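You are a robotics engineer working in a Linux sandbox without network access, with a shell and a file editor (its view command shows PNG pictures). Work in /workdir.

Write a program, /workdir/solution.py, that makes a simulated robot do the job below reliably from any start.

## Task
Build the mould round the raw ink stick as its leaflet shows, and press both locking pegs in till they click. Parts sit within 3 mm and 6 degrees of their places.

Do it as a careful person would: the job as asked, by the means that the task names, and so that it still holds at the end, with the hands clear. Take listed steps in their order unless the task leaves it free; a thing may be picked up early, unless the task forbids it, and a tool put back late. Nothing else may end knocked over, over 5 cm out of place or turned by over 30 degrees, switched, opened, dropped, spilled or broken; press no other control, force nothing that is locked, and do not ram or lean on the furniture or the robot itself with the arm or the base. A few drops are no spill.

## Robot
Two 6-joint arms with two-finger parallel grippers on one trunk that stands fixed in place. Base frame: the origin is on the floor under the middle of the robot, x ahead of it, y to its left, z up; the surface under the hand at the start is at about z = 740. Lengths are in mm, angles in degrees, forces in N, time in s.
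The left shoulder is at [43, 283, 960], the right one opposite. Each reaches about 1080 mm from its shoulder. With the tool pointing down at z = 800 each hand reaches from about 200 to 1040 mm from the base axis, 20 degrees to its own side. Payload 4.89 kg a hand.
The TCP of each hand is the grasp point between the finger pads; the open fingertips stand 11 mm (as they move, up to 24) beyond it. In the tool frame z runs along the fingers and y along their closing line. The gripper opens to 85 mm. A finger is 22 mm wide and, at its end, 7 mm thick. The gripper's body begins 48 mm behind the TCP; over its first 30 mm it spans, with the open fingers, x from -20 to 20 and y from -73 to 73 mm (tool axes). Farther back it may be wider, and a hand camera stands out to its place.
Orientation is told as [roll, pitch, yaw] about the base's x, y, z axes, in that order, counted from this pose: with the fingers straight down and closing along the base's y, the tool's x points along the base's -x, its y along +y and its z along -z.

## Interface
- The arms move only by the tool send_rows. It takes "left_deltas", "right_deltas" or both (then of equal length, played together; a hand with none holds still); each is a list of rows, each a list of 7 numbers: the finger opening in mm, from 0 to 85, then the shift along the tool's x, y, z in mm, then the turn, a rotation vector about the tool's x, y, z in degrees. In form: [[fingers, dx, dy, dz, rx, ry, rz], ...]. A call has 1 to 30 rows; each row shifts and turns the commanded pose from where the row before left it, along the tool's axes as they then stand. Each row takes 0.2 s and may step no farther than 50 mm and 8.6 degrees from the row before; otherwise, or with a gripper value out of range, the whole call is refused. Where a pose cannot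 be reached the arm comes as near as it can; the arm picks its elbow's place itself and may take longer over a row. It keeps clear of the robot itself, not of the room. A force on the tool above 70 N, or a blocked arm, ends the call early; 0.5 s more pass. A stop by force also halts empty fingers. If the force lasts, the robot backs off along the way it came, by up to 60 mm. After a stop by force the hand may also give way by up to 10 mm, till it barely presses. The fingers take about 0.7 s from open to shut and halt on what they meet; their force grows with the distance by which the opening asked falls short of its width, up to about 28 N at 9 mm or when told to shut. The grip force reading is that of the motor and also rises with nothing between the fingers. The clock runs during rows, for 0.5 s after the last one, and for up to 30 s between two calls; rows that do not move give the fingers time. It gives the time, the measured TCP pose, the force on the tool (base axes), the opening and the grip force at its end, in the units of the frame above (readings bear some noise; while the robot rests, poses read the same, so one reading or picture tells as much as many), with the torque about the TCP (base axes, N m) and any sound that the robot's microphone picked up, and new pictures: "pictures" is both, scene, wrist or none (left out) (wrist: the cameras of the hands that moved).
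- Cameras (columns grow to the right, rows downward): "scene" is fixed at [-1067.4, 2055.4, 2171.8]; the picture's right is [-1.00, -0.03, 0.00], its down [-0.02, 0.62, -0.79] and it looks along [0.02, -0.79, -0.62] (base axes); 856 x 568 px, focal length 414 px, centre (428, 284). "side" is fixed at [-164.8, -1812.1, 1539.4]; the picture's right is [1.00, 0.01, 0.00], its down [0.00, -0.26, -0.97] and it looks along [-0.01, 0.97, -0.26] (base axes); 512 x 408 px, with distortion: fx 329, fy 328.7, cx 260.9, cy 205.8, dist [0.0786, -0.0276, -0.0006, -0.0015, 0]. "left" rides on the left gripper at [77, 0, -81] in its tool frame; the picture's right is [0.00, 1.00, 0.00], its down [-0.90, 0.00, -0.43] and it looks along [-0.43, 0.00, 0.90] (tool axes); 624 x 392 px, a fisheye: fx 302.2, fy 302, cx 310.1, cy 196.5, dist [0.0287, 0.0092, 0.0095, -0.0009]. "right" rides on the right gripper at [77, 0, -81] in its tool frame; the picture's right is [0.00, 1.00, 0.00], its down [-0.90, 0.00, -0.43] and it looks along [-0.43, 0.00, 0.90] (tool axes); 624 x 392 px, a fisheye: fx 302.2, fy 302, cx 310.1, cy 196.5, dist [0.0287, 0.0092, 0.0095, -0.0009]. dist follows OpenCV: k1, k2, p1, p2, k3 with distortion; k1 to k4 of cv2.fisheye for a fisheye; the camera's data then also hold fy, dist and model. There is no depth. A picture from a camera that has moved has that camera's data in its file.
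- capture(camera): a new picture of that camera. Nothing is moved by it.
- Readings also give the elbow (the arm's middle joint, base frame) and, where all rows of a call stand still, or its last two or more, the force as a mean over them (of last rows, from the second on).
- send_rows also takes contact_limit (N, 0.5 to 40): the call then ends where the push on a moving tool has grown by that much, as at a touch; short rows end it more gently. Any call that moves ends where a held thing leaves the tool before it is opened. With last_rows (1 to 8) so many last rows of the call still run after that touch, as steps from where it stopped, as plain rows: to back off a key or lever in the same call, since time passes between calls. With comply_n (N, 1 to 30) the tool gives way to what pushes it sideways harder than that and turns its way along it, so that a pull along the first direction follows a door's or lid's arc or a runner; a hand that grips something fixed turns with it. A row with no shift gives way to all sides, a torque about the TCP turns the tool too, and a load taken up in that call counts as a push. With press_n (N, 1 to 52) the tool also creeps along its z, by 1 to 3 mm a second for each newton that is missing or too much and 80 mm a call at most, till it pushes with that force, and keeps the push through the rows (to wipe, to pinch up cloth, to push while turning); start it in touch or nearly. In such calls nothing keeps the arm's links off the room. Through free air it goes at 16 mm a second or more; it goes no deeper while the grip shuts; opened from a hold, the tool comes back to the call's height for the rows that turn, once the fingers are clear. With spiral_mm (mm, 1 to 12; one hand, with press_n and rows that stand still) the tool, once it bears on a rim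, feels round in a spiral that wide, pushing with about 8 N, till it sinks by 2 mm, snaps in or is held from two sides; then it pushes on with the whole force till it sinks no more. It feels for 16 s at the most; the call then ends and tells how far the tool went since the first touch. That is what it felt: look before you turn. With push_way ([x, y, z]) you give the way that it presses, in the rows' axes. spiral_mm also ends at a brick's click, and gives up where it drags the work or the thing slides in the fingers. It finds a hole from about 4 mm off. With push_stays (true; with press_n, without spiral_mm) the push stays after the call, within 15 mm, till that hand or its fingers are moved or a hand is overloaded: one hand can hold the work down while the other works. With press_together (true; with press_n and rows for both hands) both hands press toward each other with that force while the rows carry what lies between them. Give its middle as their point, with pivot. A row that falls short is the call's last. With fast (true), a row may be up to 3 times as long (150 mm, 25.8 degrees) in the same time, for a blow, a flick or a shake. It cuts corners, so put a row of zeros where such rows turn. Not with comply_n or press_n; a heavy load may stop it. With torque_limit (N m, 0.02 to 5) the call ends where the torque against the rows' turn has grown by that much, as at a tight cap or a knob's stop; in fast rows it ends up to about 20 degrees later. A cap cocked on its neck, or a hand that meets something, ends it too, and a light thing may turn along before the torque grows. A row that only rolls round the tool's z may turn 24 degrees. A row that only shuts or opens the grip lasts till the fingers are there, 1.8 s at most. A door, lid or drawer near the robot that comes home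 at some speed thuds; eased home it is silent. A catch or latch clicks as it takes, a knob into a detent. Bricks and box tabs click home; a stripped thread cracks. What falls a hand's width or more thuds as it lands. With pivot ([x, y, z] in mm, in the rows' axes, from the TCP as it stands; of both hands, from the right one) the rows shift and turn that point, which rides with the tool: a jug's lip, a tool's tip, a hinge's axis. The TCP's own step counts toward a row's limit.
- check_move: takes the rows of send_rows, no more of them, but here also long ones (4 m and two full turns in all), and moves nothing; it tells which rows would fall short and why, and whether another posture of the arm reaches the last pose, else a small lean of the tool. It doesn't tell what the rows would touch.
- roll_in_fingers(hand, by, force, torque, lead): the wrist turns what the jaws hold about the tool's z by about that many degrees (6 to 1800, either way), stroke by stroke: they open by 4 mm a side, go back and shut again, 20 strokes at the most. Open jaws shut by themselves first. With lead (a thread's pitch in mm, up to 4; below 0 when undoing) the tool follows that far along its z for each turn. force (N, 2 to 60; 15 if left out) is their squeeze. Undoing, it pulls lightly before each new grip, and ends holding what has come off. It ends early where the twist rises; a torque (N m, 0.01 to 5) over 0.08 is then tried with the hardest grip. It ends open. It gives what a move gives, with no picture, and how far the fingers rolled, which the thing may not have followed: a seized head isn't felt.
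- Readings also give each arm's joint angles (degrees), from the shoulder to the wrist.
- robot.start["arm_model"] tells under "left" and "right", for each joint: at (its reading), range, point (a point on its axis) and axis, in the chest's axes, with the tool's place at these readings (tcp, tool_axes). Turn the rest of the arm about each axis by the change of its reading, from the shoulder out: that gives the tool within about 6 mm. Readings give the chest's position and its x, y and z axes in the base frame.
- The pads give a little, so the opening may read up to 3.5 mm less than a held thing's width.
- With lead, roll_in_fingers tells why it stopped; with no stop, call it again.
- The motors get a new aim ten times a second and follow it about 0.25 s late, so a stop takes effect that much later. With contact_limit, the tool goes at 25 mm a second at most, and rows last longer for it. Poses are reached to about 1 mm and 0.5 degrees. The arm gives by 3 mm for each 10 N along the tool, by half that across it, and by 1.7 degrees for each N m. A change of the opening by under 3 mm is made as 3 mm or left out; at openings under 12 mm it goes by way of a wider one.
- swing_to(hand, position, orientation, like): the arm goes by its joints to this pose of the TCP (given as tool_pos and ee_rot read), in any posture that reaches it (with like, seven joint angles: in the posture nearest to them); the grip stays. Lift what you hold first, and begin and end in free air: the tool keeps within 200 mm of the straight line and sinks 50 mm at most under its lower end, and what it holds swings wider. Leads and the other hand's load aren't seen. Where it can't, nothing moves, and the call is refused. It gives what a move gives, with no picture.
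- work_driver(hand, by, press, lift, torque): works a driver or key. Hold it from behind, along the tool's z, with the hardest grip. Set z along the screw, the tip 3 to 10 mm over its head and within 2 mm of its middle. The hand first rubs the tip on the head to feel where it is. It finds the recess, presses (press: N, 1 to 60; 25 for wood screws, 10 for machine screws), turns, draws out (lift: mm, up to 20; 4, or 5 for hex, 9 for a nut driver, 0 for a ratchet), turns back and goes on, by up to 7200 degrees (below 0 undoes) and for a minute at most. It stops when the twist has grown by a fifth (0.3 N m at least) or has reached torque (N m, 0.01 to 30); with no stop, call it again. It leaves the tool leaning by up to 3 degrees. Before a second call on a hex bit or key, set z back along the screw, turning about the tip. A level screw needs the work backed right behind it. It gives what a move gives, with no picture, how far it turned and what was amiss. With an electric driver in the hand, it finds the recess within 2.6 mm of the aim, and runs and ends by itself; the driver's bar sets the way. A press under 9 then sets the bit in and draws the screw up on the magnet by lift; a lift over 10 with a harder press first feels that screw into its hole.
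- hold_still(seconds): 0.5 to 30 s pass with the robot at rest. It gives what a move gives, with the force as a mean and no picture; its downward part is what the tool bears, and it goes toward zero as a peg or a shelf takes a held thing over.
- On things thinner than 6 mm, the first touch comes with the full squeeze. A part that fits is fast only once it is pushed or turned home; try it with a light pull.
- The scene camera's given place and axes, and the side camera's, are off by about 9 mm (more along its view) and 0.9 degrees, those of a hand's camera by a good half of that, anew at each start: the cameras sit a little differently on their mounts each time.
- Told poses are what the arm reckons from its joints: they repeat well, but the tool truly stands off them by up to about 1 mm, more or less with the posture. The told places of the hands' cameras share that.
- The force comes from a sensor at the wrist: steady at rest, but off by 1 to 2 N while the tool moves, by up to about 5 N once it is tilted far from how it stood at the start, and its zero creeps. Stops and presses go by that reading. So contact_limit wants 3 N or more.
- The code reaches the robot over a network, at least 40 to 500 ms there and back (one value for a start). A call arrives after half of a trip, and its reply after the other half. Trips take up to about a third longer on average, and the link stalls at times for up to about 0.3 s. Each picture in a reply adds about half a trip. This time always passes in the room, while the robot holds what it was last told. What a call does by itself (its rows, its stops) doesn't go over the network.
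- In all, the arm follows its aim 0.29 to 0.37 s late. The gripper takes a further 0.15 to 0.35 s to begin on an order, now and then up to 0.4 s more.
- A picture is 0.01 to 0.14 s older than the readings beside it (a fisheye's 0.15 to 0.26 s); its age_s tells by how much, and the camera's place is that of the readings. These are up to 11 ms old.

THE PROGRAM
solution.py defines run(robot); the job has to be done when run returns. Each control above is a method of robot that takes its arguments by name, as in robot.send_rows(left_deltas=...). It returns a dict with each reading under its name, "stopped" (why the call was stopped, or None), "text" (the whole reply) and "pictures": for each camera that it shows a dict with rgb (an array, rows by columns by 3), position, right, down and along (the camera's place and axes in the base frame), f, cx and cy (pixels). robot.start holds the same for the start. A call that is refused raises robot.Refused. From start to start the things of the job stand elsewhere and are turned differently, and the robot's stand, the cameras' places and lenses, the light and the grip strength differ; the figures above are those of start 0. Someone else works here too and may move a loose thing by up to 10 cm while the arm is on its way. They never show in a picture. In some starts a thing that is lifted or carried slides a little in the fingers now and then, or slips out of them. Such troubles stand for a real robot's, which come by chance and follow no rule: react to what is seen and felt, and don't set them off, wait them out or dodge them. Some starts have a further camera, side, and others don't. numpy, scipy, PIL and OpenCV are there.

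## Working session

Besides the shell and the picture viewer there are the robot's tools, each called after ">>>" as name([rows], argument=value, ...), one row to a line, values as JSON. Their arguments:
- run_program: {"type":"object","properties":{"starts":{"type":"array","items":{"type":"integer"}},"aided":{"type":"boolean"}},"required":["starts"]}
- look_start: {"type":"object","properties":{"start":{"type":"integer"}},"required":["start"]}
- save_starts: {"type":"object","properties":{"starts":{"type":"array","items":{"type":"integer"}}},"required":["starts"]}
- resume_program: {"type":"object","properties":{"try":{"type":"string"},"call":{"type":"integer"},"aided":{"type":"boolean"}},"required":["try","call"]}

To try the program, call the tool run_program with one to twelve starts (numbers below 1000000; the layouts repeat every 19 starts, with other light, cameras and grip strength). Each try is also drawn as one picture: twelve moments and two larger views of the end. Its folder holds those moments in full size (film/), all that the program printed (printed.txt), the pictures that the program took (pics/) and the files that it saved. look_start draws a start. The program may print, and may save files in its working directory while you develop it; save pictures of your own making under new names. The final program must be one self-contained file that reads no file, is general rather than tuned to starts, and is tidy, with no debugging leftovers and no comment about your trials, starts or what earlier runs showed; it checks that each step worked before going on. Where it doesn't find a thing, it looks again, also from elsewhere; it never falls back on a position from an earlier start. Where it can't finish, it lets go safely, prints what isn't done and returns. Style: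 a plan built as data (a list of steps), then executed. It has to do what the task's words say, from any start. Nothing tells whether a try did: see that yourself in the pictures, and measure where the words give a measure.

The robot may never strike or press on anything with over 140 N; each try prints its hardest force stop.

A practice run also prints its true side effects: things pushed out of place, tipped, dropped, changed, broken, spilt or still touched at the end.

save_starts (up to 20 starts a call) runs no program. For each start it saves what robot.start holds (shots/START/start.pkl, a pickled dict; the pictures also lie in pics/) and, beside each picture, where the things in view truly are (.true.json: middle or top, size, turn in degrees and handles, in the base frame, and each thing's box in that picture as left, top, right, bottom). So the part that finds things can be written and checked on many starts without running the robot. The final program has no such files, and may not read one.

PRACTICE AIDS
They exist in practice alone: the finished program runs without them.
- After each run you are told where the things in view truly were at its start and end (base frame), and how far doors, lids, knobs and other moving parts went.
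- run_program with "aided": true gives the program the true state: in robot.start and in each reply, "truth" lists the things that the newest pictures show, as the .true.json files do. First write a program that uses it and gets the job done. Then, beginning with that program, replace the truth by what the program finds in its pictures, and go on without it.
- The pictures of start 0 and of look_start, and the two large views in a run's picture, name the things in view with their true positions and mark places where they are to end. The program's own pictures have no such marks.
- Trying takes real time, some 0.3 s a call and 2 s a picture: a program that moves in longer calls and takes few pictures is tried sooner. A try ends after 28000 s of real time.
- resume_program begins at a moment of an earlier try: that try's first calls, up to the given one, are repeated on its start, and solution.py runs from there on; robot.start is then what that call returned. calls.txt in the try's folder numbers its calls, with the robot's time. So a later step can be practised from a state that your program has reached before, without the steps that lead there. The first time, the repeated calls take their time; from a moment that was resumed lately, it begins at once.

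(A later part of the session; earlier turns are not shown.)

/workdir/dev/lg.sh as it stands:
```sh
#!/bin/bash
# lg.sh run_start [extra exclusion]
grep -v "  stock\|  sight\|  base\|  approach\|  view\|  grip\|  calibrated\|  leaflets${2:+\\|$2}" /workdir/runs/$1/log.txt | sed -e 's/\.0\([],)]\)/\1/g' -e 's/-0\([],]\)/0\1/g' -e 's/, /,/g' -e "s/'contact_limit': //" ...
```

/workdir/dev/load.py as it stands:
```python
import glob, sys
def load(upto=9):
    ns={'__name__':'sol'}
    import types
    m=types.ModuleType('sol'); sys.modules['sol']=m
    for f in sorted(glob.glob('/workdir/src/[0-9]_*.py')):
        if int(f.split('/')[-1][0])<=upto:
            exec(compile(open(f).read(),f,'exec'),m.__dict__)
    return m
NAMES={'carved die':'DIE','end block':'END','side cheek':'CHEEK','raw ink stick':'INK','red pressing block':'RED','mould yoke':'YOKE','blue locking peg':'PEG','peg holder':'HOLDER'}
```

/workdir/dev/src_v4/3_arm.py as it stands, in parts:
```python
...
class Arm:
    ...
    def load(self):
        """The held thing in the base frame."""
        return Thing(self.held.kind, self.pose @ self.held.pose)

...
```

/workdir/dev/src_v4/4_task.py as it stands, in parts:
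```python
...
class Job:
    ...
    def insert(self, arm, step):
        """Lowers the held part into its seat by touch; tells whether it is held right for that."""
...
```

>>> run_program(starts=[200,201,202,203,204,205,206,207,208,209])

```text
start 200: the program ran to its end; ended at 693 s after 251 calls; force stops 0; side effects: none; picture: runs/019_start200/film.png
truly, at the start (base frame, mm): carved die middle [669.0, 306.0, 746.0], turned -65.0 degrees; end block middle [613.0, 188.0, 754.0], turned 26.0 degrees; side cheek middle [549.0, -241.0, 754.0], turned -81.0 degrees; end block middle [701.0, 200.0, 754.0], turned -3.0 degrees; side cheek middle [759.0, -230.0, 754.0], turned -18.0 degrees; raw ink stick middle [576.0, 24.0, 746.0], turned -133.0 degrees; red pressing block middle [766.0, 314.0, 749.0], turned 38.0 degrees; mould yoke middle [658.0, 50.0, 746.0], turned -93.0 degrees; blue locking peg middle [790.0, -303.0, 749.0], turned -94.0 degrees; blue locking peg middle [610.0, -340.0, 749.0], turned -171.0 degrees; peg holder middle [617.0, -248.0, 756.0], turned -90.0 degrees; brass brush cap middle [670.0, 435.0, 761.0], turned -90.0 degrees; cork stopper middle [747.0, 437.0, 751.0], turned -90.0 degrees; pocket brush middle [589.0, 485.0, 752.0], turned 0.0 degrees; brush rest middle [590.0, 500.0, 746.0], turned -90.0 degrees
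truly, at the end (base frame, mm): carved die middle [747.0, -50.0, 766.0], turned -90.0 degrees; end block middle [747.0, 3.0, 774.0], turned -180.0 degrees; side cheek middle [768.0, -50.0, 774.0], turned -90.0 degrees; end block middle [747.0, -103.0, 774.0], turned 90.0 degrees; side cheek middle [726.0, -50.0, 774.0], turned -90.0 degrees; raw ink stick middle [748.0, -50.0, 778.0], turned -90.0 degrees; red pressing block middle [747.0, -50.0, 793.0], turned -90.0 degrees; mould yoke middle [747.0, -50.0, 809.0], turned -90.0 degrees; blue locking peg middle [747.0, 33.0, 811.0], turned 168.0 degrees; blue locking peg middle [747.0, -133.0, 811.0], turned 178.0 degrees; pocket brush middle [589.0, 485.0, 752.0], turned 0.0 degrees; brush rest middle [590.0, 500.0, 746.0], turned -90.0 degrees; brass brush cap middle [670.0, 435.0, 761.0], turned -90.0 degrees; white mixing dish middle [670.0, 512.0, 749.0], turned -90.0 degrees; blue-bound cane middle [575.0, -755.0, 755.0], turned -179.0 degrees; white-bound cane middle [621.0, -755.0, 755.0], turned -179.0 degrees

start 201: the program ran to its end; ended at 742 s after 290 calls; force stops 0; side effects: none; picture: runs/019_start201/film.png
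truly, at the start (base frame, mm): carved die middle [576.0, 132.0, 746.0], turned -23.0 degrees; end block middle [622.0, -7.0, 754.0], turned 125.0 degrees; side cheek middle [591.0, -335.0, 754.0], turned -171.0 degrees; end block middle [671.0, 117.0, 754.0], turned -94.0 degrees; side cheek middle [806.0, -223.0, 754.0], turned -28.0 degrees; raw ink stick middle [502.0, -118.0, 746.0], turned -94.0 degrees; red pressing block middle [528.0, 36.0, 749.0], turned -87.0 degrees; mould yoke middle [572.0, -50.0, 746.0], turned -90.0 degrees; blue locking peg middle [841.0, -329.0, 749.0], turned -47.0 degrees; blue locking peg middle [627.0, -76.0, 749.0], turned 140.0 degrees; peg holder middle [567.0, -248.0, 756.0], turned -90.0 degrees; brass brush cap middle [620.0, 435.0, 761.0], turned -90.0 degrees; mould leaflet middle [885.0, 43.0, 873.0], turned -91.0 degrees
truly, at the end (base frame, mm): carved die middle [697.0, -50.0, 766.0], turned -90.0 degrees; end block middle [697.0, 2.0, 774.0], turned 0.0 degrees; side cheek middle [718.0, -50.0, 774.0], turned -90.0 degrees; end block middle [697.0, -103.0, 774.0], turned 0.0 degrees; side cheek middle [676.0, -50.0, 774.0], turned 90.0 degrees; raw ink stick middle [697.0, -50.0, 778.0], turned -90.0 degrees; red pressing block middle [698.0, -50.0, 793.0], turned -90.0 degrees; mould yoke middle [697.0, -50.0, 809.0], turned -90.0 degrees; blue locking peg middle [697.0, 33.0, 811.0], turned 165.0 degrees; pocket brush middle [539.0, 485.0, 752.0], turned 0.0 degrees; brush rest middle [540.0, 500.0, 746.0], turned -90.0 degrees; brass brush cap middle [620.0, 435.0, 761.0], turned -90.0 degrees; white mixing dish middle [620.0, 512.0, 749.0], turned -90.0 degrees; blue-bound cane middle [525.0, -755.0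, 755.0], turned -179.0 degrees; white-bound cane middle [571.0, -755.0, 755.0], turned -179.0 degrees; teal water pot middle [697.0, 515.0, 761.0], turned -90.0 degrees

start 202: the program ran to its end; ended at 827 s after 304 calls; force stops 0; side effects: none; picture: runs/019_start202/film.png
truly, at the start (base frame, mm): carved die middle [616.0, -134.0, 746.0], turned -119.0 degrees; end block middle [717.0, 128.0, 754.0], turned 1.0 degrees; side cheek middle [488.0, -250.0, 754.0], turned -87.0 degrees; end block middle [644.0, 104.0, 754.0], turned 27.0 degrees; side cheek middle [676.0, -276.0, 754.0], turned 60.0 degrees; raw ink stick middle [578.0, 245.0, 746.0], turned 43.0 degrees; red pressing block middle [726.0, 176.0, 749.0], turned 179.0 degrees; mould yoke middle [506.0, -39.0, 746.0], turned -67.0 degrees; blue locking peg middle [582.0, -335.0, 749.0], turned 177.0 degrees; blue locking peg middle [763.0, -13.0, 749.0], turned 133.0 degrees; peg holder middle [567.0, -248.0, 756.0], turned -90.0 degrees; mould leaflet middle [903.0, -50.0, 873.0], turned -90.0 degrees
truly, at the end (base frame, mm): carved die middle [697.0, -50.0, 766.0], turned 90.0 degrees; end block middle [697.0, -103.0, 774.0], turned 0.0 degrees; side cheek middle [718.0, -50.0, 774.0], turned -90.0 degrees; end block middle [697.0, 3.0, 774.0], turned 180.0 degrees; side cheek middle [676.0, -49.0, 774.0], turned -90.0 degrees; red pressing block middle [698.0, -50.0, 793.0], turned 90.0 degrees; mould yoke middle [697.0, -50.0, 809.0], turned -90.0 degrees; blue locking peg middle [697.0, -133.0, 811.0], turned 166.0 degrees; blue locking peg middle [697.0, 33.0, 811.0], turned -167.0 degrees; pocket brush middle [539.0, 485.0, 752.0], turned 0.0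 degrees; brush rest middle [540.0, 500.0, 746.0], turned -90.0 degrees; white mixing dish middle [620.0, 512.0, 749.0], turned -90.0 degrees; blue-bound cane middle [525.0, -755.0, 755.0], turned -179.0 degrees; white-bound cane middle [571.0, -755.0, 755.0], turned -179.0 degrees; teal water pot middle [697.0, 515.0, 761.0], turned -90.0 degrees; cane rest middle [592.0, -755.0, 746.0], turned -90.0 degrees
stick the second peg in: the locking peg does not lie as it did

start 203: the program ran to its end; ended at 802 s after 289 calls; force stops 0; side effects: none; picture: runs/019_start203/film.png
truly, at the start (base frame, mm): carved die middle [579.0, 384.0, 746.0], turned -30.0 degrees; end block middle [506.0, 110.0, 754.0], turned 165.0 degrees; side cheek middle [590.0, 76.0, 754.0], turned -105.0 degrees; end block middle [824.0, 373.0, 754.0], turned -62.0 degrees; side cheek middle [793.0, -193.0, 754.0], turned -168.0 degrees; raw ink stick middle [767.0, 236.0, 746.0], turned -109.0 degrees; red pressing block middle [499.0, 54.0, 749.0], turned -8.0 degrees; mould yoke middle [621.0, 241.0, 746.0], turned -3.0 degrees; blue locking peg middle [588.0, 186.0, 750.0], turned 155.0 degrees; blue locking peg middle [494.0, -39.0, 749.0], turned 89.0 degrees; peg holder middle [567.0, -148.0, 756.0], turned -90.0 degrees; brass brush cap middle [620.0, 535.0, 761.0], turned -90.0 degrees; cork stopper middle [697.0, 537.0, 751.0], turned -90.0 degrees; pocket brush middle [539.0, 585.0, 752.0], turned 0.0 degrees; teal water pot middle [697.0, 615.0, 761.0], turned -90.0 degrees; white mixing dish middle [620.0, 612.0, 749.0], turned -90.0 degrees
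truly, at the end (base frame, mm): carved die middle [697.0, 50.0, 766.0], turned -90.0 degrees; end block middle [697.0, -3.0, 774.0], turned 90.0 degrees; side cheek middle [676.0, 50.0, 774.0], turned -90.0 degrees; end block middle [697.0, 103.0, 774.0], turned -90.0 degrees; side cheek middle [718.0, 50.0, 774.0], turned -90.0 degrees; red pressing block middle [698.0, 49.0, 793.0], turned 90.0 degrees; mould yoke middle [697.0, 50.0, 809.0], turned -90.0 degrees; blue locking peg middle [697.0, -33.0, 811.0], turned -173.0 degrees; blue locking peg middle [697.0, 133.0, 811.0], turned -165.0 degrees; pocket brush middle [539.0, 585.0, 752.0], turned 0.0 degrees; brush rest middle [540.0, 600.0, 746.0], turned -90.0 degrees; blue-bound cane middle [525.0, -655.0, 755.0], turned -179.0 degrees; white-bound cane middle [571.0, -655.0, 755.0], turned -179.0 degrees; brass brush cap middle [620.0, 535.0, 761.0], turned -90.0 degrees; cane rest middle [592.0, -655.0, 746.0], turned -90.0 degrees; white mixing dish middle [620.0, 612.0, 749.0], turned -90.0 degrees
lay the carved die on its pins: the carved die does not lie as it did

start 204: the program ran to its end; ended at 744 s after 254 calls; force stops 0; side effects: none; picture: runs/019_start204/film.png
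truly, at the start (base frame, mm): carved die middle [566.0, 314.0, 746.0], turned 49.0 degrees; end block middle [681.0, 257.0, 754.0], turned 15.0 degrees; side cheek middle [572.0, -2.0, 754.0], turned -87.0 degrees; end block middle [755.0, 219.0, 754.0], turned 140.0 degrees; side cheek middle [766.0, -38.0, 754.0], turned -92.0 degrees; raw ink stick middle [738.0, 329.0, 746.0], turned -110.0 degrees; red pressing block middle [506.0, 56.0, 749.0], turned 133.0 degrees; mould yoke middle [552.0, 150.0, 746.0], turned 13.0 degrees; blue locking peg middle [633.0, -223.0, 750.0], turned 166.0 degrees; blue locking peg middle [619.0, 37.0, 749.0], turned 108.0 degrees; peg holder middle [567.0, -148.0, 756.0], turned -90.0 degrees; brass brush cap middle [620.0, 535.0, 761.0], turned -90.0 degrees; cork stopper middle [697.0, 537.0, 751.0], turned -90.0 degrees; mould leaflet middle [894.0, -3.0, 873.0], turned -91.0 degrees; pocket brush middle [539.0, 585.0, 752.0], turned 0.0 degrees
truly, at the end (base frame, mm): carved die middle [697.0, 50.0, 766.0], turned 90.0 degrees; end block middle [697.0, 103.0, 774.0], turned -180.0 degrees; side cheek middle [718.0, 50.0, 774.0], turned -90.0 degrees; end block middle [697.0, -3.0, 774.0], turned -90.0 degrees; side cheek middle [676.0, 50.0, 774.0], turned -90.0 degrees; red pressing block middle [698.0, 50.0, 793.0], turned 90.0 degrees; mould yoke middle [697.0, 50.0, 809.0], turned -90.0 degrees; blue locking peg middle [697.0, 133.0, 811.0], turned -163.0 degrees; blue locking peg middle [697.0, -33.0, 811.0], turned -164.0 degrees; pocket brush middle [539.0, 585.0, 752.0], turned 0.0 degrees; blue-bound cane middle [525.0, -655.0, 755.0], turned -179.0 degrees; brush rest middle [540.0, 600.0, 746.0], turned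 -90.0 degrees; white-bound cane middle [571.0, -655.0, 755.0], turned -179.0 degrees; cane rest middle [592.0, -655.0, 746.0], turned -90.0 degrees; white mixing dish middle [620.0, 612.0, 749.0], turned -90.0 degrees; red-bound cane middle [617.0, -655.0, 755.0], turned -179.0 degrees

start 205: the program ran to its end; ended at 692 s after 254 calls; force stops 0; side effects: none; picture: runs/019_start205/film.png
truly, at the start (base frame, mm): carved die middle [568.0, 163.0, 746.0], turned -25.0 degrees; end block middle [585.0, 259.0, 754.0], turned -6.0 degrees; side cheek middle [621.0, -177.0, 754.0], turned -178.0 degrees; end block middle [573.0, 333.0, 754.0], turned -50.0 degrees; side cheek middle [722.0, -34.0, 754.0], turned 0.0 degrees; raw ink stick middle [600.0, 396.0, 746.0], turned -9.0 degrees; red pressing block middle [758.0, 345.0, 749.0], turned -43.0 degrees; mould yoke middle [671.0, 266.0, 746.0], turned -90.0 degrees; blue locking peg middle [676.0, 126.0, 749.0], turned -111.0 degrees; blue locking peg middle [594.0, 57.0, 749.0], turned 19.0 degrees; peg holder middle [617.0, -98.0, 756.0], turned -90.0 degrees; brass brush cap middle [670.0, 585.0, 761.0], turned -90.0 degrees; cork stopper middle [747.0, 587.0, 751.0], turned -90.0 degrees; pocket brush middle [589.0, 635.0, 752.0], turned 0.0 degrees; white mixing dish middle [670.0, 662.0, 749.0], turned -90.0 degrees; brush rest middle [590.0, 650.0, 746.0], turned -90.0 degrees
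truly, at the end (base frame, mm): carved die middle [747.0, 100.0, 766.0], turned 90.0 degrees; end block middle [747.0, 153.0, 774.0], turned -90.0 degrees; side cheek middle [768.0, 100.0, 774.0], turned 90.0 degrees; end block middle [747.0, 47.0, 774.0], turned 90.0 degrees; side cheek middle [726.0, 100.0, 774.0], turned -90.0 degrees; raw ink stick middle [748.0, 99.0, 778.0], turned 90.0 degrees; red pressing block middle [748.0, 99.0, 793.0], turned 90.0 degrees; mould yoke middle [747.0, 100.0, 809.0], turned -90.0 degrees; blue locking peg middle [747.0, 17.0, 811.0], turned 165.0 degrees; blue locking peg middle [747.0, 183.0, 811.0], turned -179.0 degrees; blue-bound cane middle [575.0, -605.0, 755.0], turned -179.0 degrees; pocket brush middle [589.0, 635.0, 752.0], turned 0.0 degrees; white-bound cane middle [621.0, -605.0, 755.0], turned -179.0 degrees; brush rest middle [590.0, 650.0, 746.0], turned -90.0 degrees; cane rest middle [642.0, -605.0, 746.0], turned -90.0 degrees; red-bound cane middle [667.0, -605.0, 755.0], turned -179.0 degrees

start 206: the program ran to its end; ended at 912 s after 299 calls; force stops 0; side effects: none; picture: runs/019_start206/film.png
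truly, at the start (base frame, mm): carved die middle [541.0, 204.0, 746.0], turned 120.0 degrees; end block middle [773.0, -150.0, 754.0], turned 24.0 degrees; side cheek middle [691.0, -267.0, 754.0], turned -174.0 degrees; end block middle [496.0, 112.0, 754.0], turned -171.0 degrees; side cheek middle [665.0, -386.0, 754.0], turned 31.0 degrees; raw ink stick middle [504.0, -180.0, 746.0], turned 111.0 degrees; red pressing block middle [729.0, 136.0, 749.0], turned -113.0 degrees; mould yoke middle [602.0, -86.0, 746.0], turned 70.0 degrees; blue locking peg middle [493.0, -31.0, 749.0], turned -169.0 degrees; blue locking peg middle [480.0, -321.0, 749.0], turned -123.0 degrees; brass brush cap middle [620.0, 385.0, 761.0], turned -90.0 degrees; cork stopper middle [697.0, 387.0, 751.0], turned -90.0 degrees; peg holder middle [567.0, -298.0, 756.0], turned -90.0 degrees; teal water pot middle [697.0, 465.0, 761.0], turned -90.0 degrees; white mixing dish middle [620.0, 462.0, 749.0], turned -90.0 degrees; pocket brush middle [539.0, 435.0, 752.0], turned 0.0 degrees
truly, at the end (base frame, mm): carved die middle [697.0, -100.0, 766.0], turned 90.0 degrees; end block middle [697.0, -47.0, 774.0], turned -180.0 degrees; side cheek middle [718.0, -100.0, 774.0], turned -90.0 degrees; end block middle [697.0, -153.0, 774.0], turned -180.0 degrees; side cheek middle [676.0, -99.0, 774.0], turned -90.0 degrees; raw ink stick middle [698.0, -100.0, 778.0], turned -91.0 degrees; red pressing block middle [697.0, -99.0, 793.0], turned 90.0 degrees; mould yoke middle [697.0, -99.0, 809.0], turned 90.0 degrees; blue locking peg middle [697.0, -17.0, 811.0], turned -169.0 degrees; blue locking peg middle [697.0, -183.0, 811.0], turned 165.0 degrees; pocket brush middle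 [539.0, 435.0, 752.0], turned 0.0 degrees; brush rest middle [540.0, 450.0, 746.0], turned -90.0 degrees; white mixing dish middle [620.0, 462.0, 749.0], turned -90.0 degrees; brass brush cap middle [620.0, 385.0, 761.0], turned -90.0 degrees; peg holder middle [567.0, -298.0, 756.0], turned -90.0 degrees; paint block middle [662.0, 630.0, 753.0], turned -90.0 degrees
set the first end block: the end block does not lie as it did
set the first end block: the end block was not found where it had been seen

start 207: the program ran to its end; ended at 860 s after 298 calls; force stops 0; side effects: none; picture: runs/019_start207/film.png
truly, at the start (base frame, mm): carved die middle [932.0, 219.0, 746.0], turned -167.0 degrees; end block middle [662.0, 82.0, 754.0], turned 43.0 degrees; side cheek middle [870.0, -121.0, 754.0], turned 94.0 degrees; end block middle [593.0, 102.0, 754.0], turned 146.0 degrees; side cheek middle [820.0, -344.0, 754.0], turned 176.0 degrees; raw ink stick middle [674.0, 166.0, 746.0], turned 92.0 degrees; red pressing block middle [799.0, 141.0, 749.0], turned -121.0 degrees; mould yoke middle [645.0, -32.0, 746.0], turned -134.0 degrees; blue locking peg middle [856.0, -27.0, 749.0], turned -11.0 degrees; blue locking peg middle [812.0, -204.0, 749.0], turned -152.0 degrees; peg holder middle [667.0, -248.0, 756.0], turned -90.0 degrees; brass brush cap middle [720.0, 435.0, 761.0], turned -90.0 degrees; cork stopper middle [797.0, 437.0, 751.0], turned -90.0 degrees; pocket brush middle [639.0, 485.0, 752.0], turned 0.0 degrees; brush rest middle [640.0, 500.0, 746.0], turned -90.0 degrees; white mixing dish middle [720.0, 512.0, 749.0], turned -90.0 degrees
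truly, at the end (base frame, mm): carved die middle [797.0, -50.0, 766.0], turned 90.0 degrees; end block middle [797.0, -103.0, 774.0], turned 180.0 degrees; side cheek middle [818.0, -50.0, 774.0], turned 90.0 degrees; side cheek middle [776.0, -50.0, 774.0], turned -90.0 degrees; raw ink stick middle [797.0, -51.0, 778.0], turned 90.0 degrees; red pressing block middle [798.0, -49.0, 793.0], turned -90.0 degrees; mould yoke middle [797.0, -50.0, 809.0], turned 90.0 degrees; blue locking peg middle [797.0, 33.0, 811.0], turned -166.0 degrees; blue locking peg middle [797.0, -133.0, 811.0], turned 26.0 degrees; brush rest middle [640.0, 500.0, 746.0], turned -90.0 degrees; blue-bound cane middle [625.0, -755.0, 755.0], turned -179.0 degrees; brass brush cap middle [720.0, 435.0, 761.0], turned -90.0 degrees; white mixing dish middle [720.0, 512.0, 749.0], turned -90.0 degrees; white-bound cane middle [671.0, -755.0, 755.0], turned -179.0 degrees
stick the first peg in: the locking peg slipped from the fingers

start 208: the program ran to its end; ended at 738 s after 259 calls; force stops 0; side effects: none; picture: runs/019_start208/film.png
truly, at the start (base frame, mm): carved die middle [622.0, 20.0, 746.0], turned 83.0 degrees; end block middle [780.0, 283.0, 754.0], turned 101.0 degrees; side cheek middle [798.0, -273.0, 754.0], turned -99.0 degrees; end block middle [771.0, 115.0, 754.0], turned 11.0 degrees; side cheek middle [651.0, -224.0, 754.0], turned 61.0 degrees; raw ink stick middle [603.0, 392.0, 746.0], turned 74.0 degrees; red pressing block middle [639.0, 293.0, 749.0], turned 18.0 degrees; mould yoke middle [554.0, 37.0, 746.0], turned 83.0 degrees; blue locking peg middle [485.0, -111.0, 750.0], turned -174.0 degrees; blue locking peg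 middle [715.0, -114.0, 749.0], turned 95.0 degrees; peg holder middle [567.0, -148.0, 756.0], turned -90.0 degrees; mould leaflet middle [903.0, 37.0, 873.0], turned -88.0 degrees
truly, at the end (base frame, mm): carved die middle [697.0, 50.0, 766.0], turned 90.0 degrees; end block middle [697.0, 103.0, 774.0], turned -90.0 degrees; side cheek middle [676.0, 50.0, 774.0], turned -90.0 degrees; end block middle [697.0, -3.0, 774.0], turned -90.0 degrees; side cheek middle [718.0, 50.0, 774.0], turned -90.0 degrees; red pressing block middle [697.0, 51.0, 793.0], turned -90.0 degrees; mould yoke middle [697.0, 50.0, 809.0], turned 90.0 degrees; blue locking peg middle [697.0, -33.0, 811.0], turned 157.0 degrees; blue locking peg middle [697.0, 133.0, 811.0], turned -176.0 degrees; pocket brush middle [539.0, 585.0, 752.0], turned 0.0 degrees; blue-bound cane middle [525.0, -655.0, 755.0], turned -179.0 degrees; brush rest middle [540.0, 600.0, 746.0], turned -90.0 degrees; white-bound cane middle [571.0, -655.0, 755.0], turned -179.0 degrees; brass brush cap middle [620.0, 535.0, 761.0], turned -90.0 degrees; cane rest middle [592.0, -655.0, 746.0], turned -90.0 degrees; white mixing dish middle [620.0, 612.0, 749.0], turned -90.0 degrees

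start 209: the program ran to its end; ended at 817 s after 305 calls; force stops 0; side effects: none; picture: runs/019_start209/film.png
truly, at the start (base frame, mm): carved die middle [740.0, 258.0, 746.0], turned -124.0 degrees; end block middle [722.0, 367.0, 754.0], turned -42.0 degrees; side cheek middle [720.0, -196.0, 754.0], turned -179.0 degrees; end block middle [825.0, -39.0, 754.0], turned -19.0 degrees; side cheek middle [762.0, -116.0, 754.0], turned 157.0 degrees; raw ink stick middle [569.0, 162.0, 746.0], turned 92.0 degrees; red pressing block middle [596.0, 257.0, 749.0], turned -31.0 degrees; mould yoke middle [663.0, 83.0, 746.0], turned 105.0 degrees; blue locking peg middle [593.0, -236.0, 749.0], turned -179.0 degrees; blue locking peg middle [554.0, -26.0, 749.0], turned 117.0 degrees; peg holder middle [617.0, -148.0, 756.0], turned -90.0 degrees; brass brush cap middle [670.0, 535.0, 761.0], turned -90.0 degrees
truly, at the end (base frame, mm): carved die middle [747.0, 50.0, 766.0], turned -90.0 degrees; end block middle [747.0, -3.0, 774.0], turned 90.0 degrees; side cheek middle [726.0, 50.0, 774.0], turned 90.0 degrees; end block middle [747.0, 103.0, 774.0], turned -90.0 degrees; side cheek middle [768.0, 50.0, 774.0], turned 90.0 degrees; raw ink stick middle [748.0, 50.0, 778.0], turned 90.0 degrees; red pressing block middle [747.0, 51.0, 793.0], turned -90.0 degrees; mould yoke middle [747.0, 50.0, 809.0], turned 90.0 degrees; blue locking peg middle [747.0, 133.0, 811.0], turned -169.0 degrees; blue locking peg middle [747.0, -33.0, 811.0], turned -178.0 degrees; pocket brush middle [589.0, 585.0, 752.0], turned 0.0 degrees; blue-bound cane middle [575.0, -655.0, 755.0], turned -179.0 degrees; brush rest middle [590.0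, 600.0, 746.0], turned -90.0 degrees; white-bound cane middle [621.0, -655.0, 755.0], turned -179.0 degrees; brass brush cap middle [670.0, 535.0, 761.0], turned -90.0 degrees; cane rest middle [642.0, -655.0, 746.0], turned -90.0 degrees
set the second side cheek: the side cheek does not lie as it did
put in the pressing block: the pressing block slipped from the fingers
lay the yoke on the posts: the yoke slipped from the fingers
```

```bash
cd /workdir && for s in 200 201 202 203 204 205 206 207 208 209; do echo "== $s: snaps $(grep -c snap runs/019_start$s/log.txt) thuds $(grep -c thud runs/019_start$s/log.txt) follow $(grep -c FOLLOW runs/019_start$s/log.txt) setdowns $(grep -c '> set_down' runs/019_start$s/log.txt) lineups $(grep -c '> line_up' runs/019_start$s/log.txt) reviews $(grep -c '> review' runs/019_start$s/log.txt)"; grep -a "heard" runs/019_start$s/log.txt | sed -e 's/.*\(heard[^]]*\).*/\1/' | sort | uniq -c; done; ls runs/019_start201 | head -30; ls runs/019_start201/film
```

```text
== 200: snaps 2 thuds 0 follow 0 setdowns 0 lineups 10 reviews 1
      2 heard: snap'
== 201: snaps 2 thuds 0 follow 0 setdowns 1 lineups 16 reviews 1
      2 heard: snap'
== 202: snaps 2 thuds 0 follow 0 setdowns 2 lineups 12 reviews 3
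      2 heard: snap'
== 203: snaps 2 thuds 0 follow 0 setdowns 1 lineups 11 reviews 1
      2 heard: snap'
== 204: snaps 2 thuds 0 follow 0 setdowns 1 lineups 11 reviews 1
      2 heard: snap'
== 205: snaps 2 thuds 0 follow 0 setdowns 0 lineups 11 reviews 1
      2 heard: snap'
== 206: snaps 2 thuds 0 follow 0 setdowns 1 lineups 11 reviews 2
      2 heard: snap'
== 207: snaps 2 thuds 0 follow 1 setdowns 3 lineups 13 reviews 2
      2 heard: snap'
== 208: snaps 2 thuds 0 follow 0 setdowns 0 lineups 10 reviews 2
      2 heard: snap'
== 209: snaps 2 thuds 0 follow 2 setdowns 0 lineups 12 reviews 2
      2 heard: snap'
calls.txt
film
film.png
log.txt
pics
printed.txt
solution.py
v000.pkl
v001.pkl
v002.pkl
v003.pkl
v004.pkl
v005.pkl
v006.pkl
v007.pkl
v008.pkl
v009.pkl
v010.pkl
v011.pkl
v012.pkl
v013.pkl
v014.pkl
v015.pkl
v016.pkl
v017.pkl
v018.pkl
v019.pkl
v020.pkl
v021.pkl
v022.pkl
00_0s.png
01_33s.png
02_67s.png
03_99s.png
04_136s.png
05_177s.png
06_236s.png
07_295s.png
08_369s.png
09_465s.png
10_610s.png
11_742s.png
```

View /workdir/runs/019_start201/film.png

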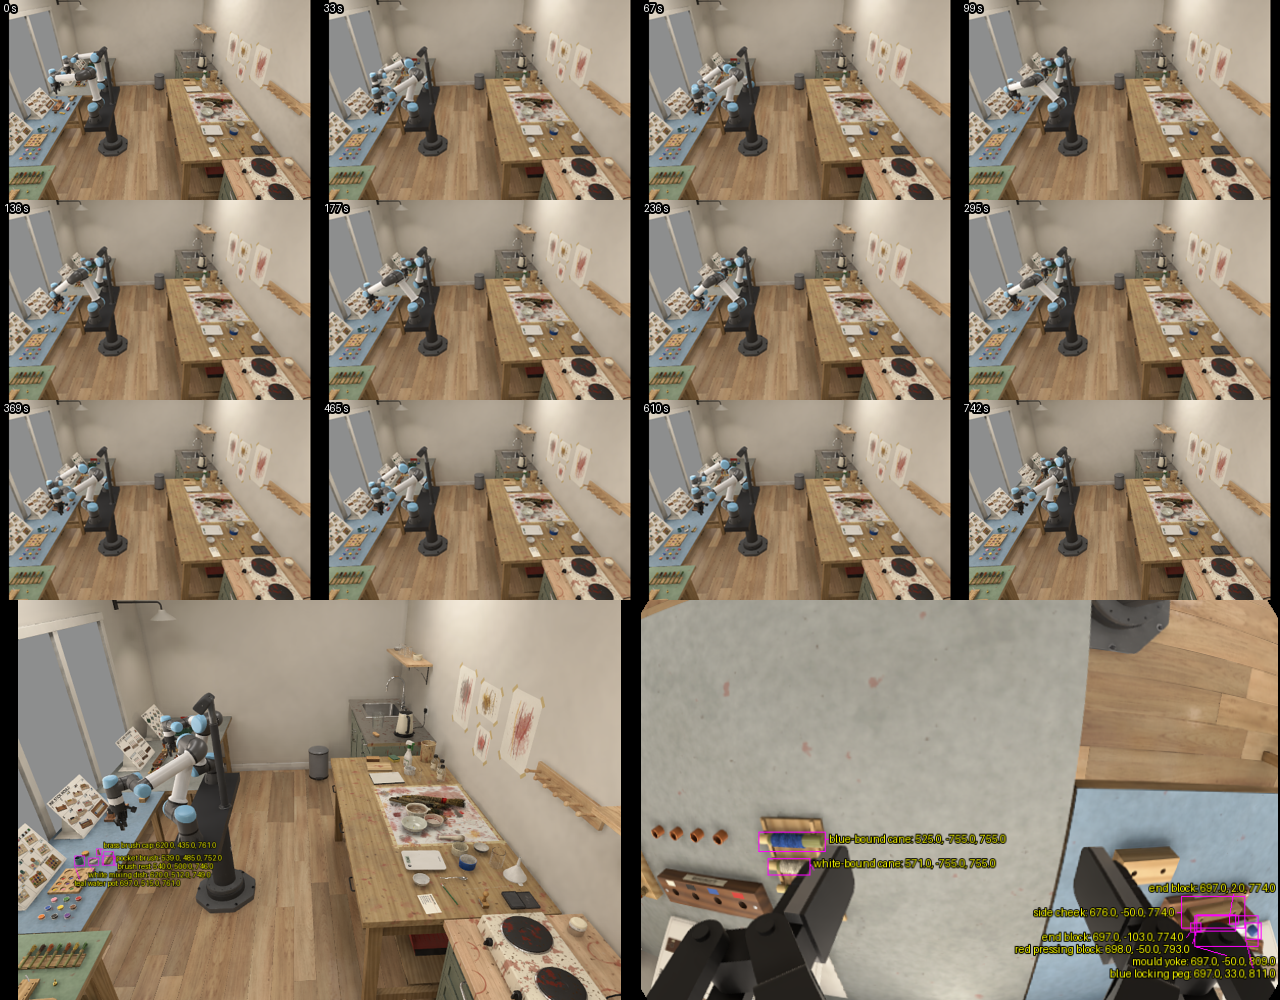

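```bash
cd /workdir && cat dev/vw.py | head -60; cat > dev/ends.py <<'EOF'
import sys, glob, pickle, cv2, numpy as np
sys.path.insert(0,'/workdir')
tiles=[]
for run in sys.argv[1:]:
    fs=sorted(glob.glob(f'/workdir/runs/{run}/v*.pkl'))
    row=[]
    for f in (fs[-5], fs[-3]):
        m=pickle.load(open(f,'rb'))
        im=cv2.imdecode(m['png'],1)
        cam=m['hand']@m['mount']; p=np.linalg.inv(cam)@np.r_[m['base'][:3,3]+(0,0,25),1]
        r=np.hypot(p[0],p[1]); a=np.arctan2(r,p[2]); u=p[:2]/r*a*m['picture']['f']+(m['picture']['cx'],m['picture']['cy'])
        M=np.array([[1,0,160-u[0]],[0,1,100-u[1]]],float)
        t=cv2.warpAffine(im,M,(320,200))
        cv2.putText(t,run.split('start')[1],(2,14),0,0.5,(0,0,255),1)
        row.append(t)
    tiles.append(np.hstack(row))
while len(tiles)%2: tiles.append(np.zeros_like(tiles[0]))
cv2.imwrite('/workdir/view/v.png',np.vstack([np.hstack(tiles[i:i+2]) for i in range(0,len(tiles),2)]))
EOF
python3 dev/ends.py $(cd runs; ls -d 019_*)
```

```text
import sys,pickle,glob; sys.path.insert(0,'/workdir/dev')
from load import *
import numpy as np, cv2
S=load(4)
KINDS={k.name:k for k in S.LOOSE_KINDS+(S.BASE,)}
def rundir(r): return glob.glob(f"/workdir/runs/{r}")[0] if "_" in str(r) else glob.glob(f"/workdir/runs/{int(r):03d}_*")[0]
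def get(r,n,mount=None):
    m=pickle.load(open(f'{rundir(r)}/v{int(n):03d}.pkl','rb'))
    pic=dict(m['picture']); pic['rgb']=cv2.imdecode(m['png'],1)[:,:,::-1].copy()
    if not m.get('absolute'):
        told=np.eye(4); told[:3,:3]=S.Rotation.from_matrix(np.column_stack([pic['right'],pic['down'],pic['along']])).as_matrix(); told[:3,3]=pic['position']
        m['mount']=np.linalg.inv(m['hand'])@told@m['mount']
    v=S.View(pic,m['hand'],m['opening'],m['mount'] if mount is None else mount); v.rgb=pic['rgb']; v.meta=m
    return v
def draw(v,things,k=3,crop=None,mask=True,gamma=0.75):
    rgb=(255*(v.rgb/255.)**gamma).astype(np.uint8)
    img=cv2.resize(rgb[:,:,::-1],None,fx=k,fy=k,interpolation=cv2.INTER_CUBIC)
    if mask:
        cs,_=cv2.findContours(cv2.resize(v.clear,None,fx=k,fy=k,interpolation=cv2.INTER_NEAREST),cv2.RETR_LIST,cv2.CHAIN_APPROX_NONE)
        cv2.drawContours(img,cs,-1,(255,128,0),1)
    for t,col in things:
        _,px,_,_=v.edges(t.kind.shape,t.pose,[o for o,_ in things if o is not t and o.kind is not t.kind])
        for p in px: cv2.circle(img,(int((p[0]+.5)*k),int((p[1]+.5)*k)),1,col,-1)
    if crop: img=img[crop[1]*k:crop[3]*k,crop[0]*k:crop[2]*k]
    return img
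def scene(v):
    m=v.meta; out=[]
    if m['base'] is not None:
        out.append((S.Thing(S.BASE,m['base']),(0,255,255)))
        out+=[(S.Thing(KINDS[n],m['base']@p),(255,255,0)) for n,p in m['seated']]
    if m['held']: out.append((S.Thing(KINDS[m['held'][0]],m['hand']@m['held'][1]),(0,255,0)))
    out+=[(S.Thing(KINDS[n],p),(255,0,255)) for n,p in m['loose']]
    return out
if __name__=='__main__':
    r=sys.argv[1]; mode=sys.argv[2]; ims=[]
    for n in sys.argv[3:]:
        v=get(r,n)
        if mode=='full': im=draw(v,scene(v),k=1 if len(sys.argv)>7 else 2 if len(sys.argv)==4 else 1)
        elif mode=='raw': im=draw(v,[],k=1 if len(sys.argv)>4 else 2,mask=False)
        elif mode=='rawc': im=draw(v,[],k=3,crop=(210,110,410,340),mask=False)
        else: im=draw(v,scene(v),k=3,crop=(210,110,410,340))
        cv2.putText(im,str(n),(5,20),0,0.7,(0,0,255),2); ims.append(im)
    cols=min(len(ims),3 if mode in('crop','rawc') else 2 if len(ims)<5 else 3)
    while len(ims)%cols: ims.append(ims[0]*0)
    cv2.imwrite('/workdir/view/v.png',np.vstack([np.hstack(ims[i:i+cols]) for i in range(0,len(ims),cols)]))
```

View /workdir/view/v.png

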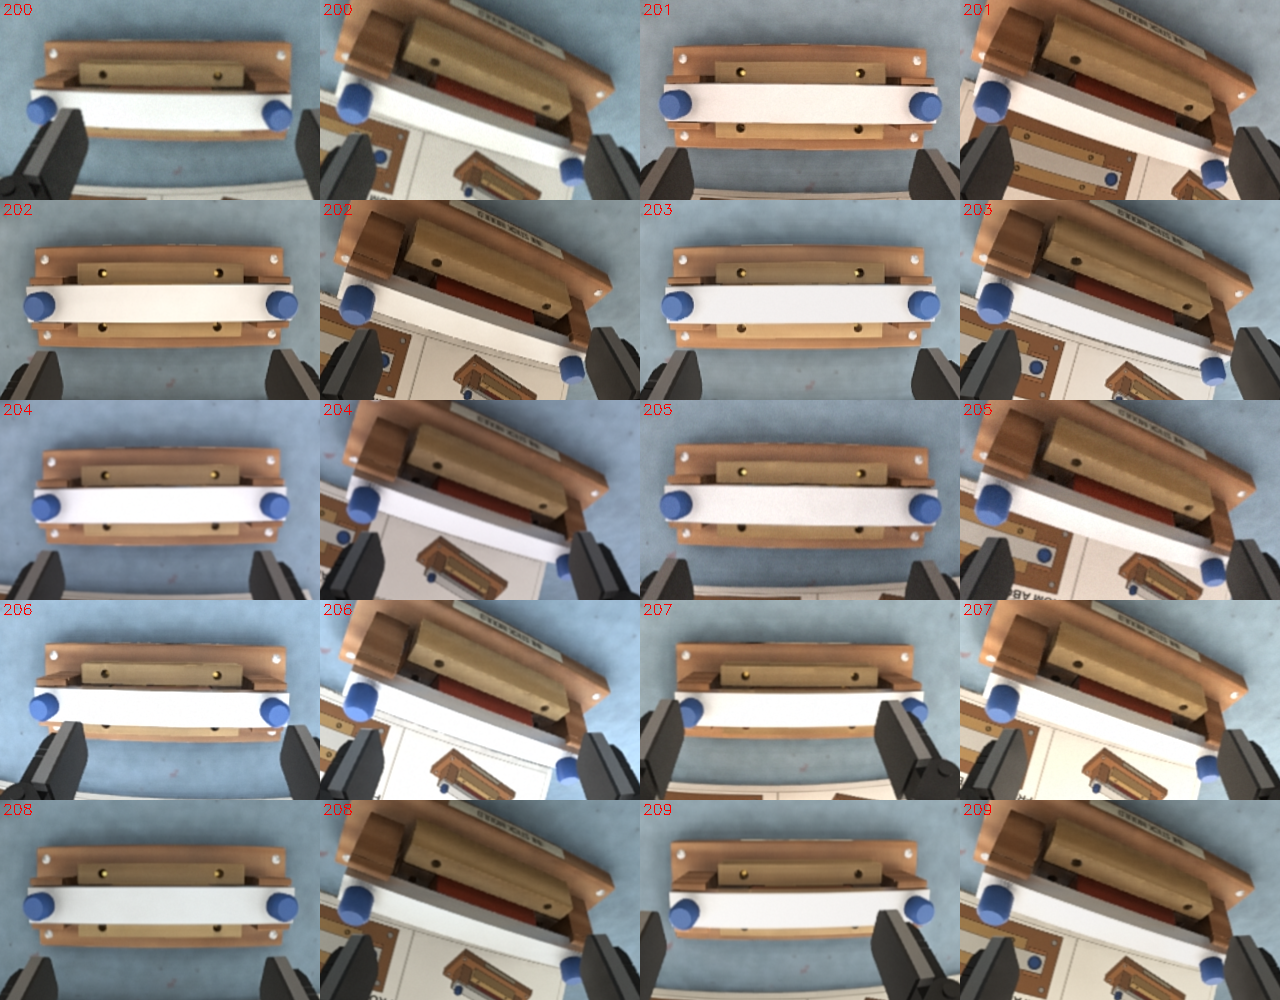

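```bash
cd /workdir && dev/lg.sh 019_start201 "  hyp\|  held\|  taken\|  measure take" | cut -c1-200 | grep -v "^  reviewed" | head -90
```

```text
> fit [lay the carved die on its pins]
> take [left,carved die:0.92@[576.5,133.4,746.1,0,0,156.8],grasp(w24.0 m0 c0 [0,0,20.8,0,0,180])]
  send t=146.4 {7} -> None [] at [576.7,133.8,767.5,0,0,-23.4] aimz 766.8 F [0,-0.2,0] open 33.6
> line_up [left,lay the carved die on its pins,[0,0]]
  send t=164.6 {10} -> None [] at [697.7,-49.1,786.3,0.1,0.1,-89.6] aimz 784.0 F [-1.5,0.9,6] open 24.0
  measure fit carved die:0.94@[697.8,-49,765.6,-0.1,-0.5,90.1] from [697.7,-49,764.8,0,-0.1,90]
> fit [set the first end block]
> take [left,end block:1.00@[670.9,117.4,753.9,0,0,85.9],grasp(w24.0 m0 c0 [0,0,28.8,0,0,-90])]
  send t=186.4 {7} -> None [] at [670.6,117.2,782.4,-0.1,0,-3.7] aimz 782.4 F [-0.3,-0.1,-0.2] open 32.7
> line_up [left,set the first end block,[0,0]]
  send t=209.8 {10} -> None [] at [697.7,-102.3,802.4,-0.1,-0.1,90.3] aimz 799.5 F [-1.5,0.5,5.8] open 24.0
  measure fit end block:0.83@[697.9,-101.9,773,0,0.1,90.2] from [697.6,-102.1,772.9,-0.1,-0.1,90]
> fit [set the second end block]
> take [left,end block:0.99@[622.5,-6.6,753.9,0,0,124.6],grasp(w24.0 m0 c0 [0,0,28.8,0,0,90])]
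  send t=235.9 {7} -> None [] at [622.6,-6.3,782.8,0,-0.1,-145.2] aimz 782.5 F [-0.1,-0.1,-0.1] open 33.6
> line_up [left,set the second end block,[0,0]]
  send t=262.4 {10} -> None [] at [697.9,3.7,804.1,-0.1,0.2,90.1] aimz 800.9 F [-1.9,-2.5,7.8] open 24.0
> line_up [left,set the second end block,[0,0]]
  send t=275.6 {10} -> None [] at [697.4,3.5,804.2,-0.1,0.2,90.1] aimz 800.5 F [-1.4,-2.3,8.4] open 24.0
> line_up [left,set the second end block,[1,0]]
  send t=285.8 {10} -> stopped in row 9 (left hand): the force on the tool changed by as much [] at [697.8,5.3,820.2,-0.1,-0.2,90.1] aimz 820.2 F [0.1,-0.5,0.7] open 24.0
> line_up [left,set the second end block,[-1,0]]
  send t=304.0 {10} -> None [] at [697.4,3.3,804.2,-0.1,-0.3,90.1] aimz 800.5 F [-1.9,0.5,8.3] open 24.0
> line_up [left,set the second end block,[2,0]]
  send t=314.5 {10} -> stopped in row 10 (left hand): the force on the tool changed by as muc [] at [697.6,6.2,820,0,0.3,90.1] aimz 820.0 F [0.1,-0.2,1] open 24.0
> line_up [left,set the second end block,[-2,0]]
  send t=330.1 {10} -> None [] at [697.4,2.3,804.1,0,-0.1,90.1] aimz 801.0 F [-1.1,3,7] open 24.0
  measure fit end block:0.50@[697.3,3.5,772.5,0,0,89.9] from [697.5,3.8,772.9,-0.1,0,90]
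> fit [set the first side cheek]
> take [right,side cheek:1.00@[591.1,-335.6,753.9,0,0,8.5],grasp(w16.0 m0 c0 [0,0,26.1,0,0,0])]
  send t=358.0 {7} -> None [] at [591.8,-335.3,779.8,0.1,0.1,8.3] aimz 779.7 F [0.1,-0.4,0.3] open 24.9
> line_up [right,set the first side cheek,[0,0]]
  send t=381.6 {10} -> None [] at [718.1,-49.6,799.7,0.1,0.1,90] aimz 797.7 F [-1.2,-0.8,4.5] open 15.9
  measure fit side cheek:1.00@[718.5,-50.3,773.1,0,-0.2,90] from [718.5,-50.1,773,0,0,90]
> fit [set the second side cheek]
> take [right,side cheek:1.00@[806.4,-222.8,754,0,0,151.9],grasp(w16.0 m0 c2 [7,0,26.1,0,0,180])]
  send t=403.6 {7} -> None [] at [799.9,-219.8,780.1,0,-0.2,-28.2] aimz 780.1 F [0.3,-0.2,0.1] open 25.2
> line_up [right,set the second side cheek,[0,0]]
  send t=427.8 {10} -> None [] at [676.6,-57.1,800.2,0.2,-0.1,89.8] aimz 797.9 F [-0.7,-0.8,6.2] open 15.9
  measure fit side cheek:1.00@[676.4,-49.8,773.3,0.1,0.1,89.7] from [676.2,-50,773.2,0,-0.1,90]
> fit [put in the ink stick]
> take [right,ink stick:1.00@[502.3,-118.4,745.9,0,0,86.2],grasp(w22.0 m0 c0 [0,0,23.4,0,0,180])]
  send t=451.9 {7} -> None [] at [502.1,-118.7,768.9,0.2,0,-93.6] aimz 768.9 F [0.1,-0.3,-0.2] open 31.5
> line_up [right,put in the ink stick,[0,0]]
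  send t=468.5 {10} -> None [] at [697.3,-50.8,811.8,0,0,-90.2] aimz 810.9 F [-0.8,-0.1,2.4] open 21.6
  measure fit ink stick:0.59@[696.8,-50.2,777.7,0,-0.2,91.5] from [697.3,-50.2,777.2,0.1,-0.1,89.9]
> fit [put in the pressing block]
> take [right,pressing block:0.89@[528.1,35.9,748.8,0,0,92.4],grasp(w24.0 m0 c0 [0,0,21.8,0,0,180])]
  send t=487.9 {7} -> None [] at [528.2,35.5,770.4,-0.2,0,-87.6] aimz 770.4 F [0.1,-0.2,0.3] open 32.7
> line_up [right,put in the pressing block,[0,0]]
  send t=504.5 {10} -> None [] at [697.6,-50.1,814.3,0.2,0.1,-89.9] aimz 812.9 F [-0.1,-0.2,3.9] open 23.7
  measure fit pressing block:0.76@[697,-49.4,793.9,-0.4,-0.8,89.8] from [697.4,-50.1,792.2,0.1,-0.1,89.9]
> fit [lay the yoke on the posts]
> take [right,yoke:1.00@[572.1,-50.1,745.6,0,0,90],grasp(w26.0 m0 c0 [0,0,20.6,0,0,180])]
  send t=524.0 {7} -> None [] at [573.1,-50.3,766.1,0.1,0,-89.9] aimz 766.0 F [0.3,-0.4,0.1] open 35.1
> line_up [right,lay the yoke on the posts,[0,0]]
  send t=545.9 {10} -> None [] at [696.7,-50.1,828.7,-0.2,0.1,-90.4] aimz 827.4 F [-0.3,-0.8,3.7] open 26.1
  measure fit yoke:0.98@[696.8,-49.9,807.3,0.1,0.4,89.7] from [697,-49.9,808.1,0,-0.1,89.8]
> fit [stick the first peg in]
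> take [right,locking peg:0.94@[841.5,-329.2,749.5,0,0,43.9],grasp(w19 m0 c0 [-24.5,0,17,0,45,180])]
  send t=565.1 {7} -> None [] at [824,-346.1,766.1,-0.3,44.9,-136.6] aimz 766.4 F [0,-0.1,-0.3] open 28.5
> line_up [right,stick the first peg in,[0,0]]
  send t=587.4 {10} -> None [] at [680.4,-133.4,845.1,0,-45.5,-0.1] aimz 843.0 F [-0.1,0.9,3.5] open 18.9
  measure fit locking peg:0.94@[698,-133.2,820.7,64.5,89.7,154.4] from [697.2,-133.1,820.2,31.6,89.9,121.7]
> press [press the first peg home]
  send t=600.6 {4} -> stopped in row 17 (right hand): the force on the tool changed by as mu [] at [696.9,-133.3,866.5,0.1,0,0] aimz 866.5 F [0.3,0,-0.1] open 0.0
  send t=607.3 {38} -> None ['heard: snap'] at [697,-133,855.9,0.1,-0.3,0] aimz 839.5 F [-8.3,-3,33.5] open 0.0
> fit [stick the second peg in]
> take [right,locking peg:0.87@[626.8,-76.3,749.4,0,0,139.9],grasp(w7.6 m1 c16 [16,0,22.1,0,0,180])]
  send t=627.1 {7} -> None [] at [614.9,-66.6,771.6,-0.2,-0.2,-40.2] aimz 771.5 F [0.1,-0.1,0] open 16.5
> line_up [right,stick the second peg in,[0,0]]
> set_down [right,stick the second peg in]
  send t=645.1 {5} -> None [] at [577.4,-46.6,771.4,-0.1,0,-119.8] aimz 770.0 F [0.2,0.3,3.5] open 7.5
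> note [locking peg:1.00@[570,-60,749.5,0,0,60]]
> take [right,locking peg:0.93@[572.3,-62,749.5,0,0,60.2],grasp(w19 m0 c0 [-24.5,0,17,0,45,180])]
  send t=664.4 {7} -> None [] at [560.3,-83.2,766.9,-0.1,44.8,-120] aimz 766.6 F [-0.2,-0.2,-0.3] open 28.5
> line_up [right,stick the second peg in,[0,0]]
  send t=688.0 {10} -> None [] at [679.2,32.7,844.9,0.6,-45.3,-0.3] aimz 842.8 F [0,0.8,4.6] open 18.9
  measure fit locking peg:0.95@[697.4,32.9,820.3,27.5,89.6,117.6] from [697.2,33.1,820.2,25.6,89.9,115.6]
> press [press the second peg home]
  send t=701.5 {4} -> stopped in row 18 (right hand): the force on the tool changed by as mu [] at [697.2,32.8,866.3,0.1,0.1,0] aimz 866.3 F [0.2,-0.2,0.4] open 0.0
  send t=708.2 {38} -> None ['heard: snap'] at [697.5,33,855.8,0.2,-0.1,0] aimz 839.3 F [-7,-4.8,33.1] open 0.0
> inspect [check the finished mould]
> re [[92,93,94,95,96]]
  reed side cheek:0.94@[717.8,-50.5,773.3,2.1,0,90] from [718.1,-50,773.1,0,-0.1,90]
  reed side cheek:0.69@[676.2,-50.1,773.3,0,0.3,89.8] from [676.3,-50.1,773.2,0,-0.1,90]
  reed yoke:0.78@[697.1,-49.8,808.3,-0.4,-0.1,89.9] from [697.2,-50.1,808.1,0,-0.1,90]
  reed locking peg:0.90@[696.9,-133.4,810.5,156.4,89,-111.6] from [697.3,-133.1,810,32.7,89.9,122.8]
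  reed locking peg:0.97@[697.2,33.1,810.6,-14.8,89.1,73.5] from [697.2,32.9,810.2,32.7,89.9,122.8]
```

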